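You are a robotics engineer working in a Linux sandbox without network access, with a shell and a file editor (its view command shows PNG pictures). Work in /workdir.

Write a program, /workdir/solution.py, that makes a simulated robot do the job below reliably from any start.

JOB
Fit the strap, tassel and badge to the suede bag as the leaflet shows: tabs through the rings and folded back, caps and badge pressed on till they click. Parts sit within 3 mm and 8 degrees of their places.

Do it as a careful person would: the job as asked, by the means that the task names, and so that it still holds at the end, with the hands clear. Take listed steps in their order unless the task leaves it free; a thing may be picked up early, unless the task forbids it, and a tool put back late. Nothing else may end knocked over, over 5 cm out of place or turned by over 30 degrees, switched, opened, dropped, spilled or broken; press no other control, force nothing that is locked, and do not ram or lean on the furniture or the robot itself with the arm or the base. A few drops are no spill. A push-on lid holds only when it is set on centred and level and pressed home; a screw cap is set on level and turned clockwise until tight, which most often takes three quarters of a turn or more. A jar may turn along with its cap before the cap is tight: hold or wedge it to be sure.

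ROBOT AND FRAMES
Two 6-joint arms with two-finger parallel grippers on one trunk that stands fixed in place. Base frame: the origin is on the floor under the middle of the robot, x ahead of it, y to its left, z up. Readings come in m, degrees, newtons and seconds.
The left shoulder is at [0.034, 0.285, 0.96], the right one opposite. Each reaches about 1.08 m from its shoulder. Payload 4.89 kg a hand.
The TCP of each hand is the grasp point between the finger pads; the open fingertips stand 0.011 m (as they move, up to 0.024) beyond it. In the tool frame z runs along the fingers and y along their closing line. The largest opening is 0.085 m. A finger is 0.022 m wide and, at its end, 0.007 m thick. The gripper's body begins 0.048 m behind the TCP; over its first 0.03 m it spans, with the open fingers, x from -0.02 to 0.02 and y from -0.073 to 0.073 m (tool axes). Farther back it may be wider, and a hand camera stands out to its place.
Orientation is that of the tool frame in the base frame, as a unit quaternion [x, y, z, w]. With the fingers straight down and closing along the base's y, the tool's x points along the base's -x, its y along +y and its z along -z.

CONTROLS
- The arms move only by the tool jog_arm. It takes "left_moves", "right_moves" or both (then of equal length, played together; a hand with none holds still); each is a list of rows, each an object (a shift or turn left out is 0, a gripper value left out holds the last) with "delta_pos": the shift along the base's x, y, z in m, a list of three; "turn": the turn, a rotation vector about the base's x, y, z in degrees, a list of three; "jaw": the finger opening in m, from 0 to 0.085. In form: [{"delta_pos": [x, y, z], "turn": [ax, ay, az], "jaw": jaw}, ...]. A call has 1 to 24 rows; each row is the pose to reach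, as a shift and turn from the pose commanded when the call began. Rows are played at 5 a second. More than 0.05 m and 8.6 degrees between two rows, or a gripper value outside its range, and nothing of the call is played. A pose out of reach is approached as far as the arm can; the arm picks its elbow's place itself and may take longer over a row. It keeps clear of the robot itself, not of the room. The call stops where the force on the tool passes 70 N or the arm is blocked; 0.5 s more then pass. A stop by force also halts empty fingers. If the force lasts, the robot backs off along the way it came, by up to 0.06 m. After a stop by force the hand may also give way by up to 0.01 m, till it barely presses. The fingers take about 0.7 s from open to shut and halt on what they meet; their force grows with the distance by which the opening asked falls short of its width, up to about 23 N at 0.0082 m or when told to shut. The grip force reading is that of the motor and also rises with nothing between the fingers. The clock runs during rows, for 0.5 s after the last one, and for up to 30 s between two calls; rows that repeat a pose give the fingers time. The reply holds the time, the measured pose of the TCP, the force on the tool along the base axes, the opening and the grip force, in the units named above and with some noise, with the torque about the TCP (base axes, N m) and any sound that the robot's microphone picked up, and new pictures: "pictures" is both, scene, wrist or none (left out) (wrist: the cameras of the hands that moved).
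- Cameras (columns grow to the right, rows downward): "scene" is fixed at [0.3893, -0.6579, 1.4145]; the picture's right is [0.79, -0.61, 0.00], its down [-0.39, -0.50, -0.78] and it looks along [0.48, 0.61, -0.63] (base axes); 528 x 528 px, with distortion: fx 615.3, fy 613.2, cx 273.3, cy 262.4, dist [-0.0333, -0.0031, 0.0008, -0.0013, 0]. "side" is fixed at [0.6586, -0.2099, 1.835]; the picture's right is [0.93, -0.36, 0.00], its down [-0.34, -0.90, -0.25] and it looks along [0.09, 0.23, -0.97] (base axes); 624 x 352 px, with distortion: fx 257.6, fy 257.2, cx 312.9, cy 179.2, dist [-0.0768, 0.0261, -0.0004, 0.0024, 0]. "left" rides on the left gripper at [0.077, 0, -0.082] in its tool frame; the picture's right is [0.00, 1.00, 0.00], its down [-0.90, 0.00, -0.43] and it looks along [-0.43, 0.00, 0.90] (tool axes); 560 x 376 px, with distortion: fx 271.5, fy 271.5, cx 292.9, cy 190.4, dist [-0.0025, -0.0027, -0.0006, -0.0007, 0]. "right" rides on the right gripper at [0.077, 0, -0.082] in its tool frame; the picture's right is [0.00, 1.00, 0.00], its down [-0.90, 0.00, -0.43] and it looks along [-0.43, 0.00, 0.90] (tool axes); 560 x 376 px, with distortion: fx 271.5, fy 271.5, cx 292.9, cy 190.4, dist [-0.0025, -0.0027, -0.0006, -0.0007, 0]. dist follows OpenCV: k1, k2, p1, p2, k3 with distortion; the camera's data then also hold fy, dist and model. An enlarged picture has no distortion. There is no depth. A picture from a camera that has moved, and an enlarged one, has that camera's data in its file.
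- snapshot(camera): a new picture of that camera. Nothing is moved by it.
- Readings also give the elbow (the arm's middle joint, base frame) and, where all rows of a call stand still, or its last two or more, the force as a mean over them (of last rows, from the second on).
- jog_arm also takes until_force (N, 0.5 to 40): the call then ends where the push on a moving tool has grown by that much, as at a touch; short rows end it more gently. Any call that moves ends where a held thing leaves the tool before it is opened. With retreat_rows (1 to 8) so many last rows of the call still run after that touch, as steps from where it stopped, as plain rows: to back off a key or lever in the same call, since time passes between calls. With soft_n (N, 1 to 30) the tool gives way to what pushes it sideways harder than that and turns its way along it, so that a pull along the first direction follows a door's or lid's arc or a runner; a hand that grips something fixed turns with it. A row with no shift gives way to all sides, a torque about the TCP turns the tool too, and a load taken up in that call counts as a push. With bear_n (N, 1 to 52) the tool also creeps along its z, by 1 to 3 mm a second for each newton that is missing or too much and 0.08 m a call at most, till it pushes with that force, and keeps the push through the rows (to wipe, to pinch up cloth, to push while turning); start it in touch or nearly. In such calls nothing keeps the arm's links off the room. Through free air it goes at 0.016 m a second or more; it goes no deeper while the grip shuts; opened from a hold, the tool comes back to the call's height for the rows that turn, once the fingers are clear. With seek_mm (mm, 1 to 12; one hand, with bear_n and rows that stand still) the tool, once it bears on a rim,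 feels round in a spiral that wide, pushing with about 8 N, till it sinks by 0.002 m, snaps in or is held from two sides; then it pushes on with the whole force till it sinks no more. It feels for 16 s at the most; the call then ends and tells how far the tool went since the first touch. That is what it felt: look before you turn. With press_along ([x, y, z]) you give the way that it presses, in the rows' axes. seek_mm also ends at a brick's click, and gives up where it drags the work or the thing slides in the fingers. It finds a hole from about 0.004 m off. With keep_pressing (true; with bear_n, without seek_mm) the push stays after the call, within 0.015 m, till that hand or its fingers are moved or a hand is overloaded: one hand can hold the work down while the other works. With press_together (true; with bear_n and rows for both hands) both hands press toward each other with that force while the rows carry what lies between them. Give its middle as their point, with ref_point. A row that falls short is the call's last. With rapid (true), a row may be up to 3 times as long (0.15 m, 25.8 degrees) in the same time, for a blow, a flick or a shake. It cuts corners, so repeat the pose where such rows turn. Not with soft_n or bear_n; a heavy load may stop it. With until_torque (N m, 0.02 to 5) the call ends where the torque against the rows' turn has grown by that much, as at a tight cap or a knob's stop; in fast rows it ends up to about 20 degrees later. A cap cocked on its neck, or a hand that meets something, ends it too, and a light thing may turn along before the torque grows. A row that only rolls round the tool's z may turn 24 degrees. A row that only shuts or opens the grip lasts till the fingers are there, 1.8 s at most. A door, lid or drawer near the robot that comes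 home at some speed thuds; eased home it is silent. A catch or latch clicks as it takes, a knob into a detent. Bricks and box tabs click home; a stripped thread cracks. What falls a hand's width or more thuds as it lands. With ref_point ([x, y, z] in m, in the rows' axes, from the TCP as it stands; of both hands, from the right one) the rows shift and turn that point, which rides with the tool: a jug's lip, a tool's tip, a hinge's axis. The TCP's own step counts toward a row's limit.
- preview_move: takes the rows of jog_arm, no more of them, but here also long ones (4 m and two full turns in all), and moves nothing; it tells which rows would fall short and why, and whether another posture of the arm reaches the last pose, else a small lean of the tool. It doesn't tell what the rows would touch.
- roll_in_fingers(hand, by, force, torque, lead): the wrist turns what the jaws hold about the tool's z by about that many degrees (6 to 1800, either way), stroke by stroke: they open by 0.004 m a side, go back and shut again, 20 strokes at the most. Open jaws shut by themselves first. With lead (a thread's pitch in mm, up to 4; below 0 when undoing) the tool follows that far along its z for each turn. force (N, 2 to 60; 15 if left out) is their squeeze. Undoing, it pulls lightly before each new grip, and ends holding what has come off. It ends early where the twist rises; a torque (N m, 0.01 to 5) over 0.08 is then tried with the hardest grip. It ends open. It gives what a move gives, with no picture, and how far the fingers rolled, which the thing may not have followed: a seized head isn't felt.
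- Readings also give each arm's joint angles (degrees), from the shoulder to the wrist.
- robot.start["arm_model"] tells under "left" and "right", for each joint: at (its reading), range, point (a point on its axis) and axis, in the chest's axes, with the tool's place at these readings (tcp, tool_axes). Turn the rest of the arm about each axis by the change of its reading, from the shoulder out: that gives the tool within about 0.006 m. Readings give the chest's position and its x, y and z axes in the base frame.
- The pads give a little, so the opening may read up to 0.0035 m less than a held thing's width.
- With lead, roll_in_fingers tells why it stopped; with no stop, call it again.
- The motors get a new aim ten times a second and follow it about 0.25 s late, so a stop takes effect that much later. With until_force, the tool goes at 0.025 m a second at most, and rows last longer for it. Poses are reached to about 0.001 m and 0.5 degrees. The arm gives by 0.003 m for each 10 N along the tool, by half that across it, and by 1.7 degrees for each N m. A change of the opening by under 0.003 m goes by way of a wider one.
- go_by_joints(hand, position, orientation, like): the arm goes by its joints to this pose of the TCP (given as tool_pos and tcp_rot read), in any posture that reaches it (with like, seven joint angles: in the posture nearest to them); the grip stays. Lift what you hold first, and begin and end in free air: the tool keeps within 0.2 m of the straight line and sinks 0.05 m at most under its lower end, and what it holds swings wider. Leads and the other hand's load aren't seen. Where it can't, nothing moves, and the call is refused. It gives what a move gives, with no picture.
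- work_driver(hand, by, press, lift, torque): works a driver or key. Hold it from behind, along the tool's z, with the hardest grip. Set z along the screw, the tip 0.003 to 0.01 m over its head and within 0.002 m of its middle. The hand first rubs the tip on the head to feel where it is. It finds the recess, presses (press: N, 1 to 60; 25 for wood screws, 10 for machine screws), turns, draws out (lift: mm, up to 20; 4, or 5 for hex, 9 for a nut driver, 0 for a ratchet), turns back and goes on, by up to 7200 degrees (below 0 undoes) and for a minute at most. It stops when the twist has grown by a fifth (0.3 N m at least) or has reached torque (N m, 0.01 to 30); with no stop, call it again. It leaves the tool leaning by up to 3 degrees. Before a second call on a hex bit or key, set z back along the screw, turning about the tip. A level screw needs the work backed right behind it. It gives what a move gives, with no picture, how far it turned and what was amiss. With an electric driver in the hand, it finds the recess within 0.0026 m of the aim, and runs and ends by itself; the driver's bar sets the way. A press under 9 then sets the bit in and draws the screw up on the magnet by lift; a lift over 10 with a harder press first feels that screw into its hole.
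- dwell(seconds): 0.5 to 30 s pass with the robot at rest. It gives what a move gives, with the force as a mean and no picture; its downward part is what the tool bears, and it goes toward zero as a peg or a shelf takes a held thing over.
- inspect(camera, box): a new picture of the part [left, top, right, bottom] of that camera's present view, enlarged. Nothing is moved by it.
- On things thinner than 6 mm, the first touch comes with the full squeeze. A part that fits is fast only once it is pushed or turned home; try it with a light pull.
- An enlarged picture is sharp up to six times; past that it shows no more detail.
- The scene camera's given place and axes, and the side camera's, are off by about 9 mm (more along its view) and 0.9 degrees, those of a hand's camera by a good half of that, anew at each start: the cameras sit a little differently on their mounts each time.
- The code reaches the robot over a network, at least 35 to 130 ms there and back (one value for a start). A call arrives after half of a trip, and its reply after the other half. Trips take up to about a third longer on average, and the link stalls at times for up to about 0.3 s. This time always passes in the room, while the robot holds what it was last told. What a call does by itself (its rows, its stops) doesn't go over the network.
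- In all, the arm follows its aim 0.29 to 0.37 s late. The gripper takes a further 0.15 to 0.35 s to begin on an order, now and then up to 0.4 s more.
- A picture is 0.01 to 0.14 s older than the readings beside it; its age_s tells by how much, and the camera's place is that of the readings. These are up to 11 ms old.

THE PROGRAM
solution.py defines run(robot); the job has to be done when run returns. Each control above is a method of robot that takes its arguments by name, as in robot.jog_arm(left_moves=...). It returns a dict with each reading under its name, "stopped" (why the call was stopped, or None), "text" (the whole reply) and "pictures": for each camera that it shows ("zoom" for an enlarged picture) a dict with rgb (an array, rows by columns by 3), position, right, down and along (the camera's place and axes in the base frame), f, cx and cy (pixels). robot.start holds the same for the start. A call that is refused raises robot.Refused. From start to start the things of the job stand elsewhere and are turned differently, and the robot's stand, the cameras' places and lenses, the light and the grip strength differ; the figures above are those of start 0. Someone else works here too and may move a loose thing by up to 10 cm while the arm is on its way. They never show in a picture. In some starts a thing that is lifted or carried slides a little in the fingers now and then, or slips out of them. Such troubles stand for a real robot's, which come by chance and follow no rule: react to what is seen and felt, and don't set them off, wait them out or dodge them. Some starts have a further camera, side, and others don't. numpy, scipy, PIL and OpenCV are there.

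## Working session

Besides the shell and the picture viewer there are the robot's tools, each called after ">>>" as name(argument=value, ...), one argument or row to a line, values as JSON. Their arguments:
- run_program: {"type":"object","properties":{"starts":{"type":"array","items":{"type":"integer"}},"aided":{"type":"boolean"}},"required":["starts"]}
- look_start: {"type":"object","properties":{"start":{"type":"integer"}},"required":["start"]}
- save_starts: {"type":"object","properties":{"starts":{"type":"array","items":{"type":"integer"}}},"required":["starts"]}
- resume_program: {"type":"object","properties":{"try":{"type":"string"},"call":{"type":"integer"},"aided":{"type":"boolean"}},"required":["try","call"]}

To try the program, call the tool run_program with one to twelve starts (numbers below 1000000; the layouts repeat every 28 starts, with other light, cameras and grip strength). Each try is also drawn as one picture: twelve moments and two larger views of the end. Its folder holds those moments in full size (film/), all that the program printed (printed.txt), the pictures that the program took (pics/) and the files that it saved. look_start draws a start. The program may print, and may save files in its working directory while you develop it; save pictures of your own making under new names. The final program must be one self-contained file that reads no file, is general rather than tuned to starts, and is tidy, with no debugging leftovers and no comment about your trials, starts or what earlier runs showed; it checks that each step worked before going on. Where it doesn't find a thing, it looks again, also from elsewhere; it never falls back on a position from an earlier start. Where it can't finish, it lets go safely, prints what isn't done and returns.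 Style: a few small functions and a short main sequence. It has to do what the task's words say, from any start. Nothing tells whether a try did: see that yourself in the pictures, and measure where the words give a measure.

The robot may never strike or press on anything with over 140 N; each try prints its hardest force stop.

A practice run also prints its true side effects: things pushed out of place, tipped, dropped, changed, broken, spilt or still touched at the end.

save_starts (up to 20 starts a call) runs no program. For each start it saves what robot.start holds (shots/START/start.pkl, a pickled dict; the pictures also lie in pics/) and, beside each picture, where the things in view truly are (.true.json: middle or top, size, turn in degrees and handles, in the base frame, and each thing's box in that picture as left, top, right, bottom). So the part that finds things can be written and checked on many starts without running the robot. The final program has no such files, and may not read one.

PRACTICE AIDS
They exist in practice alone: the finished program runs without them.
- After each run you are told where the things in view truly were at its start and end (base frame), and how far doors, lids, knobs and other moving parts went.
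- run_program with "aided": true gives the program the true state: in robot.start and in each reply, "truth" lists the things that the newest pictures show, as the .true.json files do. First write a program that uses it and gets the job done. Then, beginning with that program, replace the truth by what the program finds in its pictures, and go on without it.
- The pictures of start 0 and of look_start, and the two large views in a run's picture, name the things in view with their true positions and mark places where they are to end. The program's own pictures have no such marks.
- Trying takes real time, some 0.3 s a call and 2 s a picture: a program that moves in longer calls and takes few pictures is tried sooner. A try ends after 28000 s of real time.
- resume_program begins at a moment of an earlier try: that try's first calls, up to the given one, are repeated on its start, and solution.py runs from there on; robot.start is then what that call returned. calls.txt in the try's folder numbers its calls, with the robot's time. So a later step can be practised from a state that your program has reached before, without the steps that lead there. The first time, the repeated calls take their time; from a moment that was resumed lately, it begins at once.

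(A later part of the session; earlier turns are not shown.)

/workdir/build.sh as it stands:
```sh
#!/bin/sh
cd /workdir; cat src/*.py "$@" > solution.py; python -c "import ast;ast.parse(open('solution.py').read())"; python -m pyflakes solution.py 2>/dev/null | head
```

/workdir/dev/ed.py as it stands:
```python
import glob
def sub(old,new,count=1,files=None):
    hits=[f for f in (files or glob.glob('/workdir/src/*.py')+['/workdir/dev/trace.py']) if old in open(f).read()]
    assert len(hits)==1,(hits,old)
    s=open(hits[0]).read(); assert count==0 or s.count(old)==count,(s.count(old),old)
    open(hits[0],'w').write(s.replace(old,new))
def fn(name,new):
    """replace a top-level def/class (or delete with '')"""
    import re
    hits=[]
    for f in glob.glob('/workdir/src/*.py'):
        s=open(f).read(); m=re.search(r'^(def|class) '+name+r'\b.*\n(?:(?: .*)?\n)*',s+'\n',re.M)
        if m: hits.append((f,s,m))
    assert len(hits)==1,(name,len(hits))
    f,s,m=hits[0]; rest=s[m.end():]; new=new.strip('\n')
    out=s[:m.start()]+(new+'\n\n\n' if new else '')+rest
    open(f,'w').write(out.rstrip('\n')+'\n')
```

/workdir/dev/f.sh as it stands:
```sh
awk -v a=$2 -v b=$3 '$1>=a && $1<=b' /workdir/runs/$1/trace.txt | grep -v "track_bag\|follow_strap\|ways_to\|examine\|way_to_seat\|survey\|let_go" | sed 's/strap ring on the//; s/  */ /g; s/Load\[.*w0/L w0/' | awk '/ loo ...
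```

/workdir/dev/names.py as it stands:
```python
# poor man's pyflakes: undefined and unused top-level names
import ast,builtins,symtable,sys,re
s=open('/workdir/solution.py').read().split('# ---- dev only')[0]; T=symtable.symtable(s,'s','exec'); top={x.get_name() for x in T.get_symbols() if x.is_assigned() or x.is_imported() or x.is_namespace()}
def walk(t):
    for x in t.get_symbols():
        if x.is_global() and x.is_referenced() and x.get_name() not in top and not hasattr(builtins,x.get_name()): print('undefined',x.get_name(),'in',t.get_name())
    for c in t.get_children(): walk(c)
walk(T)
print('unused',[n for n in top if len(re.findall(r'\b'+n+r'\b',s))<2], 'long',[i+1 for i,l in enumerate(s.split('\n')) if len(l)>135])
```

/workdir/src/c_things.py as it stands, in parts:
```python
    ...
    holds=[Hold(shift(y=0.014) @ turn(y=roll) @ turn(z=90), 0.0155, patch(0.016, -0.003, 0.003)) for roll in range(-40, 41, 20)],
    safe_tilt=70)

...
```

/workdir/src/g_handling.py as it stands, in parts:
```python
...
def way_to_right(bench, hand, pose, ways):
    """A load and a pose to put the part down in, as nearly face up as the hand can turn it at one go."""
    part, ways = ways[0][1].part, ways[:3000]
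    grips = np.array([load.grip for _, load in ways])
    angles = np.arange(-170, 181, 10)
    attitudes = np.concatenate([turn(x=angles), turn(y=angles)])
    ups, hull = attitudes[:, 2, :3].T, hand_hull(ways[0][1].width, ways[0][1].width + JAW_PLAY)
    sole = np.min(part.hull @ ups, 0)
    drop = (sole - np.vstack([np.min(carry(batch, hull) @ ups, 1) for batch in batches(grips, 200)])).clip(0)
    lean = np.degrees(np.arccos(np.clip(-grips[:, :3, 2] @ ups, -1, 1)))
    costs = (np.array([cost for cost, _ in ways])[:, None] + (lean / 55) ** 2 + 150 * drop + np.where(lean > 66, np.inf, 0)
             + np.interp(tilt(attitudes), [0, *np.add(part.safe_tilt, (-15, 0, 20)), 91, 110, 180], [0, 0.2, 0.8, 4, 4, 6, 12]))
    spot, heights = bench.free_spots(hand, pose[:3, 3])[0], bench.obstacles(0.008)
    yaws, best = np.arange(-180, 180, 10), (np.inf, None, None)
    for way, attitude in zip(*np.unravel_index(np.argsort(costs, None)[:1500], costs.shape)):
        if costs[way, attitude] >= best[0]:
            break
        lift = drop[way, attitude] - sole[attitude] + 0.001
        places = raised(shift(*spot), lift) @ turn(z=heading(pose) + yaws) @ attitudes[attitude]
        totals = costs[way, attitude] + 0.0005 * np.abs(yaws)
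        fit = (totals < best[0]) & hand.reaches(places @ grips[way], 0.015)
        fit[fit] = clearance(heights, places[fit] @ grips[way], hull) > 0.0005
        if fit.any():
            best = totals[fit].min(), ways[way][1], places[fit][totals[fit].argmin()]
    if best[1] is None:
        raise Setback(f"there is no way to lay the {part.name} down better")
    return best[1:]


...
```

>>> run_program(
  starts=[140,137,134,129,122,131],
  aided=true,
)

```text
start 140: the program ran to its end; ended at 342 s after 216 calls; force stops 0; side effects: none; picture: runs/034_start140/film.png
truly, at the start (base frame, m): tan suede bag middle [0.793, 0.036, 0.775], turned -171.0 degrees; red tassel middle [0.925, -0.384, 0.752], turned -135.0 degrees; strap ring middle [0.783, 0.494, 0.745], turned 6.0 degrees; strap ring middle [0.791, 0.277, 0.745], turned -19.0 degrees; rivet cap middle [0.724, -0.269, 0.754], turned 6.0 degrees; rivet cap middle [0.772, -0.401, 0.745], turned -120.0 degrees; rivet cap middle [0.95, -0.2, 0.747], turned -92.0 degrees; rivet cap middle [0.947, -0.297, 0.745], turned -61.0 degrees; rivet cap middle [0.695, -0.124, 0.747], turned -175.0 degrees; brass badge middle [0.832, -0.307, 0.761], turned -91.0 degrees; rivet board middle [0.82, -0.257, 0.749], turned -91.0 degrees; right leather tab middle [0.715, -0.047, 0.831], turned to 0.0 degrees (shut 90.0, open 0.0); middle leather tab middle [0.797, 0.012, 0.821], turned to -0.0 degrees (shut 90.0, open 0.0); left leather tab middle [0.893, -0.019, 0.831], turned to 0.0 degrees (shut 90.0, open 0.0); looped shoulder strap middle [0.821, 0.498, 0.749], its own corners [[0.793, 0.511, 0.745], [0.785, 0.296, 0.746], [0.808, 0.288, 0.746], [0.769, 0.509, 0.745]], 100% lying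 open
truly, at the end (base frame, m): tan suede bag middle [0.759, 0.047, 0.775], turned 0.0 degrees; red tassel middle [0.758, 0.035, 0.803], turned -180.0 degrees; strap ring middle [0.783, 0.494, 0.745], turned 6.0 degrees; strap ring middle [0.791, 0.277, 0.745], turned -19.0 degrees; rivet cap middle [0.724, -0.269, 0.754], turned 6.0 degrees; rivet cap middle [0.758, 0.095, 0.81], turned -91.0 degrees; rivet cap middle [0.95, -0.2, 0.747], turned -92.0 degrees; rivet cap middle [0.947, -0.297, 0.745], turned -61.0 degrees; rivet cap middle [0.797, -0.427, 0.747], turned -86.0 degrees; brass badge middle [0.832, -0.307, 0.761], turned -91.0 degrees; left leather tab middle [0.668, 0.117, 0.831], turned to 0.0 degrees (shut 90.0, open 0.0)
truly, parts that move: right leather tab turns from 90 (shut) to 0 (open) degrees: 0 at the start, 0 to 0.4 on the way, 0.4 at the end; middle leather tab turns from 90 (shut) to 0 (open) degrees: -0 at the start, -0.1 to 90 on the way, 90 at the end; left leather tab turns from 90 (shut) to 0 (open) degrees: 0 at the start, 0 to 0 on the way, 0 at the end
[85 t136] flipped TRUE d(-38.0 17.0 -35.8)y69.0t142
[216 t342] Strap, tassel and badge are fitted.
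[216 t342] real 338 pics 75

start 137: the program ran to its end; ended at 284 s after 193 calls; force stops 0; side effects: none; picture: runs/034_start137/film.png
truly, at the start (base frame, m): tan suede bag middle [0.739, 0.084, 0.775], turned 92.0 degrees; red tassel middle [0.967, -0.078, 0.747], turned -144.0 degrees; strap ring middle [0.723, 0.386, 0.746], turned 98.0 degrees; strap ring middle [0.803, 0.3, 0.745], turned -90.0 degrees; rivet cap middle [0.941, -0.16, 0.745], turned -23.0 degrees; rivet cap middle [0.974, -0.321, 0.745], turned -90.0 degrees; rivet cap middle [0.669, -0.304, 0.745], turned -107.0 degrees; rivet cap middle [0.824, -0.268, 0.763], turned -171.0 degrees; rivet cap middle [0.971, -0.217, 0.747], turned -85.0 degrees; brass badge middle [0.83, -0.32, 0.761], turned -90.0 degrees; right leather tab middle [0.666, 0.172, 0.831], turned to 0.0 degrees (shut 90.0, open 0.0); middle leather tab middle [0.714, 0.084, 0.821], turned to -0.0 degrees (shut 90.0, open 0.0); left leather tab middle [0.671, -0.008, 0.831], turned to 0.0 degrees (shut 90.0, open 0.0); looped shoulder strap middle [0.898, 0.358, 0.752], its own corners [[0.737, 0.401, 0.746], [0.819, 0.312, 0.745], [0.819, 0.288, 0.745], [0.741, 0.377, 0.746]], 87% lying open; rivet board middle [0.818, -0.27, 0.749], turned -90.0 degrees
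truly, at the end (base frame, m): tan suede bag middle [0.776, 0.008, 0.775], turned 0.0 degrees; red tassel middle [0.775, -0.003, 0.803], turned -180.0 degrees; strap ring middle [0.723, 0.386, 0.746], turned 98.0 degrees; strap ring middle [0.803, 0.3, 0.745], turned -90.0 degrees; rivet cap middle [0.941, -0.16, 0.745], turned -23.0 degrees; rivet cap middle [0.974, -0.321, 0.745], turned -90.0 degrees; rivet cap middle [0.775, 0.057, 0.81], turned -82.0 degrees; rivet cap middle [0.824, -0.268, 0.763], turned -171.0 degrees; rivet cap middle [0.971, -0.217, 0.747], turned -85.0 degrees; brass badge middle [0.83, -0.32, 0.761], turned -90.0 degrees
truly, parts that move: right leather tab turns from 90 (shut) to 0 (open) degrees: 0 at the start, 0 to 0.1 on the way, 0.1 at the end; middle leather tab turns from 90 (shut) to 0 (open) degrees: -0 at the start, -0.5 to 90 on the way, 90 at the end; left leather tab turns from 90 (shut) to 0 (open) degrees: 0 at the start, 0 to 0 on the way, 0 at the end
[54 t86] lay out the bag: the tassel slipped out of the fingers
[193 t284] Strap, tassel and badge are fitted.
[193 t284] real 291 pics 88

start 134: the program ran to its end; ended at 400 s after 255 calls; force stops 0; side effects: none; picture: runs/034_start134/film.png
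truly, at the start (base frame, m): tan suede bag middle [0.867, 0.026, 0.775], turned 7.0 degrees; red tassel middle [1.056, -0.231, 0.747], turned 147.0 degrees; strap ring middle [0.77, 0.329, 0.745], turned -69.0 degrees; strap ring middle [0.776, 0.203, 0.745], turned -94.0 degrees; rivet cap middle [0.852, -0.148, 0.745], turned 126.0 degrees; rivet cap middle [0.678, -0.33, 0.745], turned -76.0 degrees; rivet cap middle [0.652, -0.162, 0.745], turned -57.0 degrees; rivet cap middle [0.667, -0.297, 0.747], turned -95.0 degrees; rivet cap middle [0.659, -0.234, 0.745], turned -147.0 degrees; brass badge middle [0.83, -0.32, 0.761], turned -90.0 degrees; left leather tab middle [0.77, 0.086, 0.831], turned to 0.0 degrees (shut 90.0, open 0.0); rivet board middle [0.818, -0.27, 0.749], turned -90.0 degrees; middle leather tab middle [0.864, 0.051, 0.821], turned to -0.0 degrees (shut 90.0, open 0.0); looped shoulder strap middle [0.905, 0.285, 0.749], its own corners [[0.789, 0.323, 0.745], [0.793, 0.214, 0.745], [0.791, 0.19, 0.745], [0.781, 0.346, 0.745]], 92% lying open; right leather tab middle [0.948, 0.107, 0.831], turned to 0.0 degrees (shut 90.0, open 0.0)
truly, at the end (base frame, m): tan suede bag middle [0.781, 0.013, 0.775], turned 0.0 degrees; red tassel middle [0.781, 0.002, 0.803], turned 180.0 degrees; strap ring middle [0.77, 0.329, 0.745], turned -69.0 degrees; strap ring middle [0.776, 0.203, 0.745], turned -94.0 degrees; rivet cap middle [0.852, -0.148, 0.745], turned 126.0 degrees; rivet cap middle [0.781, 0.062, 0.81], turned 180.0 degrees; rivet cap middle [0.652, -0.162, 0.745], turned -57.0 degrees; rivet cap middle [0.667, -0.297, 0.747], turned -95.0 degrees; rivet cap middle [0.659, -0.234, 0.745], turned -147.0 degrees; brass badge middle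 [0.83, -0.32, 0.761], turned -90.0 degrees; left leather tab middle [0.691, 0.083, 0.831], turned to 0.0 degrees (shut 90.0, open 0.0)
truly, parts that move: left leather tab turns from 90 (shut) to 0 (open) degrees: 0 at the start, 0 to 0 on the way, 0 at the end; middle leather tab turns from 90 (shut) to 0 (open) degrees: -0 at the start, -0.7 to 90 on the way, 90 at the end; right leather tab turns from 90 (shut) to 0 (open) degrees: 0 at the start, 0 to 0 on the way, 0 at the end
[76 t117] flipped TRUE d(-1.0 -16.0 -34.9)y-33.0t142
[93 t144] hang the tassel: the tassel slipped out of the fingers
[255 t400] Strap, tassel and badge are fitted.
[255 t400] real 393 pics 88

start 129: the program ran to its end; ended at 294 s after 195 calls; force stops 0; side effects: none; picture: runs/034_start129/film.png
truly, at the start (base frame, m): tan suede bag middle [0.815, 0.099, 0.775], turned 117.0 degrees; red tassel middle [0.671, -0.222, 0.751], turned -1.0 degrees; strap ring middle [0.754, 0.502, 0.745], turned -156.0 degrees; strap ring middle [0.727, 0.384, 0.745], turned 146.0 degrees; rivet cap middle [0.701, -0.34, 0.747], turned -169.0 degrees; rivet cap middle [0.986, -0.118, 0.745], turned -61.0 degrees; rivet cap middle [0.795, -0.123, 0.754], turned -36.0 degrees; rivet cap middle [0.792, -0.342, 0.747], turned 173.0 degrees; rivet cap middle [0.901, -0.34, 0.745], turned 78.0 degrees; brass badge middle [0.81, -0.264, 0.761], turned -93.0 degrees; right leather tab middle [0.711, 0.147, 0.831], turned to 0.0 degrees (shut 90.0, open 0.0); middle leather tab middle [0.793, 0.087, 0.821], turned to -0.0 degrees (shut 90.0, open 0.0); left leather tab middle [0.794, -0.014, 0.831], turned to 0.0 degrees (shut 90.0, open 0.0); looped shoulder strap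 middle [0.745, 0.324, 0.75], its own corners [[0.75, 0.483, 0.745], [0.728, 0.364, 0.745], [0.708, 0.377, 0.745], [0.772, 0.492, 0.745]], 89% lying open; rivet board middle [0.801, -0.213, 0.749], turned -93.0 degrees
truly, at the end (base frame, m): tan suede bag middle [0.76, 0.053, 0.775], turned 1.0 degrees; red tassel middle [0.76, 0.042, 0.803], turned -180.0 degrees; strap ring middle [0.754, 0.502, 0.745], turned -156.0 degrees; strap ring middle [0.727, 0.384, 0.745], turned 146.0 degrees; rivet cap middle [0.701, -0.34, 0.747], turned -169.0 degrees; rivet cap middle [0.76, 0.102, 0.81], turned -36.0 degrees; rivet cap middle [0.795, -0.123, 0.754], turned -36.0 degrees; rivet cap middle [0.776, -0.329, 0.745], turned 159.0 degrees; rivet cap middle [0.901, -0.34, 0.745], turned 78.0 degrees; brass badge middle [0.81, -0.264, 0.761], turned -93.0 degrees; left leather tab middle [0.669, 0.123, 0.831], turned to 0.0 degrees (shut 90.0, open 0.0); looped shoulder strap middle [0.746, 0.324, 0.75], its own corners [[0.75, 0.483, 0.745], [0.728, 0.364, 0.745], [0.708, 0.377, 0.745], [0.772, 0.492, 0.745]], 86% lying open
truly, parts that move: right leather tab turns from 90 (shut) to 0 (open) degrees: 0 at the start, 0 to 0 on the way, 0 at the end; middle leather tab turns from 90 (shut) to 0 (open) degrees: -0 at the start, -0.3 to 90 on the way, 90 at the end; left leather tab turns from 90 (shut) to 0 (open) degrees: 0 at the start, 0 to 0 on the way, 0 at the end
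[64 t87] flip: the tassel slipped out of the fingers
[88 t124] flipped TRUE d(-13.0 9.0 -34.9)y159.0t142
[195 t294] Strap, tassel and badge are fitted.
[195 t294] real 287 pics 73

start 122: the program ran to its end; ended at 268 s after 184 calls; force stops 0; side effects: none; picture: runs/034_start122/film.png
truly, at the start (base frame, m): tan suede bag middle [0.766, -0.098, 0.775], turned -90.0 degrees; red tassel middle [0.633, -0.485, 0.758], turned 76.0 degrees; strap ring middle [0.718, 0.325, 0.745], turned -139.0 degrees; strap ring middle [0.709, 0.167, 0.745], turned 171.0 degrees; rivet cap middle [0.905, -0.325, 0.745], turned -65.0 degrees; rivet cap middle [0.858, -0.546, 0.745], turned 155.0 degrees; rivet cap middle [0.824, -0.278, 0.745], turned -102.0 degrees; rivet cap middle [0.865, -0.505, 0.754], turned -115.0 degrees; rivet cap middle [0.924, -0.262, 0.745], turned -114.0 degrees; brass badge middle [0.761, -0.459, 0.761], turned -91.0 degrees; right leather tab middle [0.836, -0.189, 0.831], turned to 0.0 degrees (shut 90.0, open 0.0); rivet board middle [0.75, -0.409, 0.749], turned -91.0 degrees; middle leather tab middle [0.791, -0.098, 0.821], turned to -0.0 degrees (shut 90.0, open 0.0); looped shoulder strap middle [0.778, 0.148, 0.758], its own corners [[0.719, 0.305, 0.745], [0.719, 0.149, 0.745], [0.695, 0.153, 0.746], [0.737, 0.321, 0.745]], 96% lying open; left leather tab middle [0.837, -0.009, 0.831], turned to 0.0 degrees (shut 90.0, open 0.0)
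truly, at the end (base frame, m): tan suede bag middle [0.713, -0.11, 0.775], turned 1.0 degrees; red tassel middle [0.712, -0.121, 0.803], turned -179.0 degrees; strap ring middle [0.719, 0.323, 0.745], turned -167.0 degrees; strap ring middle [0.707, 0.182, 0.745], turned 135.0 degrees; rivet cap middle [0.712, -0.061, 0.81], turned -53.0 degrees; rivet cap middle [0.858, -0.546, 0.745], turned 155.0 degrees; rivet cap middle [0.808, -0.576, 0.745], turned -125.0 degrees; rivet cap middle [0.865, -0.505, 0.754], turned -115.0 degrees; rivet cap middle [0.924, -0.262, 0.745], turned -114.0 degrees; brass badge middle [0.761, -0.459, 0.761], turned -91.0 degrees
truly, parts that move: right leather tab turns from 90 (shut) to 0 (open) degrees: 0 at the start, 0 to 0 on the way, 0 at the end; middle leather tab turns from 90 (shut) to 0 (open) degrees: -0 at the start, -0.5 to 90 on the way, 90 at the end; left leather tab turns from 90 (shut) to 0 (open) degrees: 0 at the start, 0 to 0.1 on the way, 0.1 at the end
[91 t129] flipped TRUE d(20.0 -14.0 -33.7)y-102.0t142
[184 t268] Strap, tassel and badge are fitted.
[184 t268] real 260 pics 63

start 131: the program ran to its end; ended at 227 s after 144 calls; force stops 0; side effects: none; picture: runs/034_start131/film.png
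truly, at the start (base frame, m): tan suede bag middle [0.844, 0.136, 0.775], turned -169.0 degrees; red tassel middle [0.783, -0.054, 0.747], turned -89.0 degrees; strap ring middle [0.74, 0.538, 0.756], turned 61.0 degrees; strap ring middle [0.7, 0.411, 0.745], turned -113.0 degrees; rivet cap middle [0.78, -0.334, 0.745], turned -159.0 degrees; rivet cap middle [0.8, -0.153, 0.754], turned 29.0 degrees; rivet cap middle [0.867, -0.24, 0.745], turned -127.0 degrees; rivet cap middle [0.661, -0.206, 0.754], turned -34.0 degrees; rivet cap middle [0.772, -0.369, 0.745], turned -19.0 degrees; brass badge middle [0.747, -0.256, 0.761], turned -91.0 degrees; right leather tab middle [0.769, 0.05, 0.831], turned to 0.0 degrees (shut 90.0, open 0.0); middle leather tab middle [0.848, 0.112, 0.821], turned to -0.0 degrees (shut 90.0, open 0.0); rivet board middle [0.736, -0.206, 0.749], turned -91.0 degrees
truly, at the end (base frame, m): tan suede bag middle [0.71, 0.151, 0.775], turned -9.0 degrees; red tassel middle [0.709, 0.139, 0.803], turned 171.0 degrees; strap ring middle [0.74, 0.538, 0.756], turned 61.0 degrees; strap ring middle [0.7, 0.411, 0.745], turned -113.0 degrees; rivet cap middle [0.78, -0.334, 0.745], turned -159.0 degrees; rivet cap middle [0.8, -0.153, 0.754], turned 29.0 degrees; rivet cap middle [0.867, -0.24, 0.745], turned -127.0 degrees; rivet cap middle [0.718, 0.199, 0.81], turned 2.0 degrees; rivet cap middle [0.772, -0.369, 0.745], turned -19.0 degrees; brass badge middle [0.747, -0.256, 0.761], turned -91.0 degrees; left leather tab middle [0.632, 0.235, 0.831], turned to 0.2 degrees (shut 90.0, open 0.0); middle leather tab middle [0.717, 0.194, 0.803], turned to 90.0 degrees (shut 90.0, open 0.0); right leather tab middle [0.81, 0.207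, 0.831], turned to 0.0 degrees (shut 90.0, open 0.0)
truly, parts that move: right leather tab turns from 90 (shut) to 0 (open) degrees: 0 at the start, 0 to 0 on the way, 0 at the end; middle leather tab turns from 90 (shut) to 0 (open) degrees: -0 at the start, -0.6 to 90 on the way, 90 at the end; left leather tab turns from 90 (shut) to 0 (open) degrees: 0 at the start, 0 to 0.2 on the way, 0.2 at the end
[69 t106] flipped TRUE d(55.0 -9.0 -36.8)y55.0t0
[144 t226] Strap, tassel and badge are fitted.
[144 t226] real 241 pics 57
```

```bash
cd /workdir/dev; sh f.sh 034_start137 44 54 170 | tail -14; echo; sh f.sh 034_start129 52 64 170 | tail -14; echo; sh f.sh 034_start134 77 175 170 | grep -v "^[p0-9 ]*t[0-9]* \(search\|fit_lying\)" | cut -c1-170 | head -70
```

```text
p30 45 t64 fit_lying 0.579 (967.1 -77.8 747.0)y-144.0t0 TRUE d(-0.1 -0.2 0.0)y-144.0t0
45 t64 > take right (967.1 -77.8 747.0)y-144.0t0 L w0.0155 s25]
p31 48 t75 search 0.53 (967.1 -77.5 747.0)y-144.3t0
53 t83 . r (967.6 -84.7 767.5) F [1.2, 0.4, 1.7] w 0.0156
53 t83 > lay_aside right -0.100
53 t83 > put_down right (880.0 -432.0 747.0)y-140.5t0
54 t86 . r (881.9 -435.9 783.5) F [1.0, -0.7, 0.7] w 0.0 stopped in row 13 (right hand): the held thing left the tool; the commanded pose is now the measured one
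54 t86 !! lay out the bag: the tassel slipped out of the fingers

p33 53 t70 fit_lying 0.604 (670.6 -221.3 751.6)y-4.6t32 TRUE d(0.4 -0.7 -0.6)y-1.0t26
p34 55 t73 fit_lying 0.586 (670.9 -221.3 751.1)y-3.8t29 TRUE d(0.1 -0.7 -0.1)y-1.0t26
p35 56 t73 search 0.55 (801.9 -212.9 749.0)y-92.9t0
56 t73 track_board TRUE d(-0.9 -0.1 0.0)y-93.0t0
56 t73 way_to_right L w0.0155 s0] (766.0 -396.0 784.0)y16.2t90 
56 t73 > take right (670.9 -221.3 751.1)y-3.8t29 L w0.0155 s0]
p36 58 t77 search 0.38 (670.9 -221.4 751.1)y-3.7t29
63 t83 . r (667.5 -216.2 774.0) F [0.9, 0.2, 1.8] w 0.0156
63 t83 > put_down right (765.5 -394.3 784.0)y14.2t90
64 t87 . r (717.0 -318.9 804.3) F [0.1, 0.9, 0.5] w 0.0002 stopped in row 16 (right hand): the held thing left the tool; the commanded pose is now the measured one
64 t87 !! flip: the tassel slipped out of the fingers

83 t126 way_to_right L w0.0155 s0] (802.0 -438.0 780.4)y-213.3t60 
83 t126 > take right (878.8 -454.7 748.7)y-213.3t141 L w0.0155 s0]
92 t141 . r (865.4 -475.1 764.4) F [0.4, 0.1, 0.8] w 0.0154
92 t141 > put_down right (802.0 -438.0 780.4)y-213.3t60
93 t144 . r (837.5 -469.1 796.7) F [-0.2, 0.2, -0.2] w 0.0 stopped in row 16 (right hand): the held thing left the tool; the commanded pose is now the measured one
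93 t144 !! hang the tassel: the tassel slipped out of the fingers
106 t160 track_board TRUE d(-0.6 0.5 0.0)y-90.0t0
106 t160 way_to_right L w0.0155 s0] (814.0 -438.0 786.7)y-74.0t70 
106 t160 > take right (867.4 -397.9 748.7)y-154.0t180 L w0.0155 s0]
114 t173 . r (865.0 -395.8 764.7) F [-0.3, -0.3, -0.6] w 0.0154
114 t173 > put_down right (814.0 -438.0 786.7)y-74.0t70
120 t186 put_down TRUE d(-24.0 -34.0 -38.7)y161.0t142
127 t195 way_to_right L w0.0155 s0] (850.0 -504.0 783.8)y-19.1t70 
127 t195 > take right (790.7 -472.5 748.7)y-19.1t141 L w0.0155 s0]
134 t206 . r (790.4 -471.5 763.6) F [0.2, -0.8, 0.6] w 0.0152
134 t206 > put_down right (850.0 -504.0 783.8)y-19.1t70
141 t221 put_down TRUE d(-2.0 -33.0 -36.8)y-22.0t0
148 t229 > take right (847.4 -537.2 747.0)y-22.0t0 L w0.0155 s0]
156 t240 . r (852.6 -523.6 766.7) F [-0.4, 0.1, -0.6] w 0.0155
156 t240 > thread tassel right (-0.0 -7.0 7.0)y-180.0t0
158 t245 measure_fold 0.000 TRUE middle le -0.6; left leat 0.0; right lea 0.0
158 t245 check_grip TRUE d(-0.7 0.9 1.0)y-180.0t4
165 t257 measure_fold 52.000 TRUE middle le 51.9; right lea 0.0; left leat 0.0
165 t257 seat_error (-0.0 -0.2 0.0)y-0.8t2 TRUE tassel (-0.1 -7.2 7.0)y-180t0; middle le 51.9; right lea 0.0; left leat 0.0
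165 t257 ===== fold the middle tab
165 t257 > fold tassel
167 t259 measure_fold 52.000 TRUE middle le 51.9; right lea 0.0; left leat 0.0
167 t259 seat_error (-0.0 -0.2 0.0)y-0.9t2 TRUE tassel (-0.0 -7.2 7.0)y-180t0; middle le 51.9; right lea 0.0; left leat 0.0
169 t266 . r (781.2 62.1 828.6) F [-1.0, 0.0, 1.7] w 0.0087 heard: click stopped in row 21 (right hand): F
170 t267 press_tab 90
170 t267 ===== align the tassel
172 t270 measure_fold 90 TRUE middle le 90.0; right lea 0.0; left leat 0.0
172 t270 seat_error (0.0 -0.1 0.0)y-0.9t2 TRUE tassel (-0.3 -7.0 7.0)y-180t0; middle le 90.0; right lea 0.0; left leat 0.0
172 t270 ===== check the middle tab
172 t270 > fold tassel
172 t270 ===== press on the cap of the middle tab
172 t270 > press_on cap 1 of the middle tab
```

```bash
cd /workdir/dev; python - <<'E'
from ed import *
sub('safe_tilt=70','safe_tilt=60')
sub('(-15, 0, 20)), 91, 110','(-15, 0, 20)), 90, 110')
E
cd ..; ./build.sh; (cd dev; python names.py); cp -r src bak/src10; cat runs/033_start140/printed.txt | head -3
```

```text
unused [] long []
press on cap 1 of the right-hand tab: the cap is no longer where it was
hang the tassel: the tassel slipped out of the fingers
hang the tassel: the tassel does not sit well in the fingers
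```

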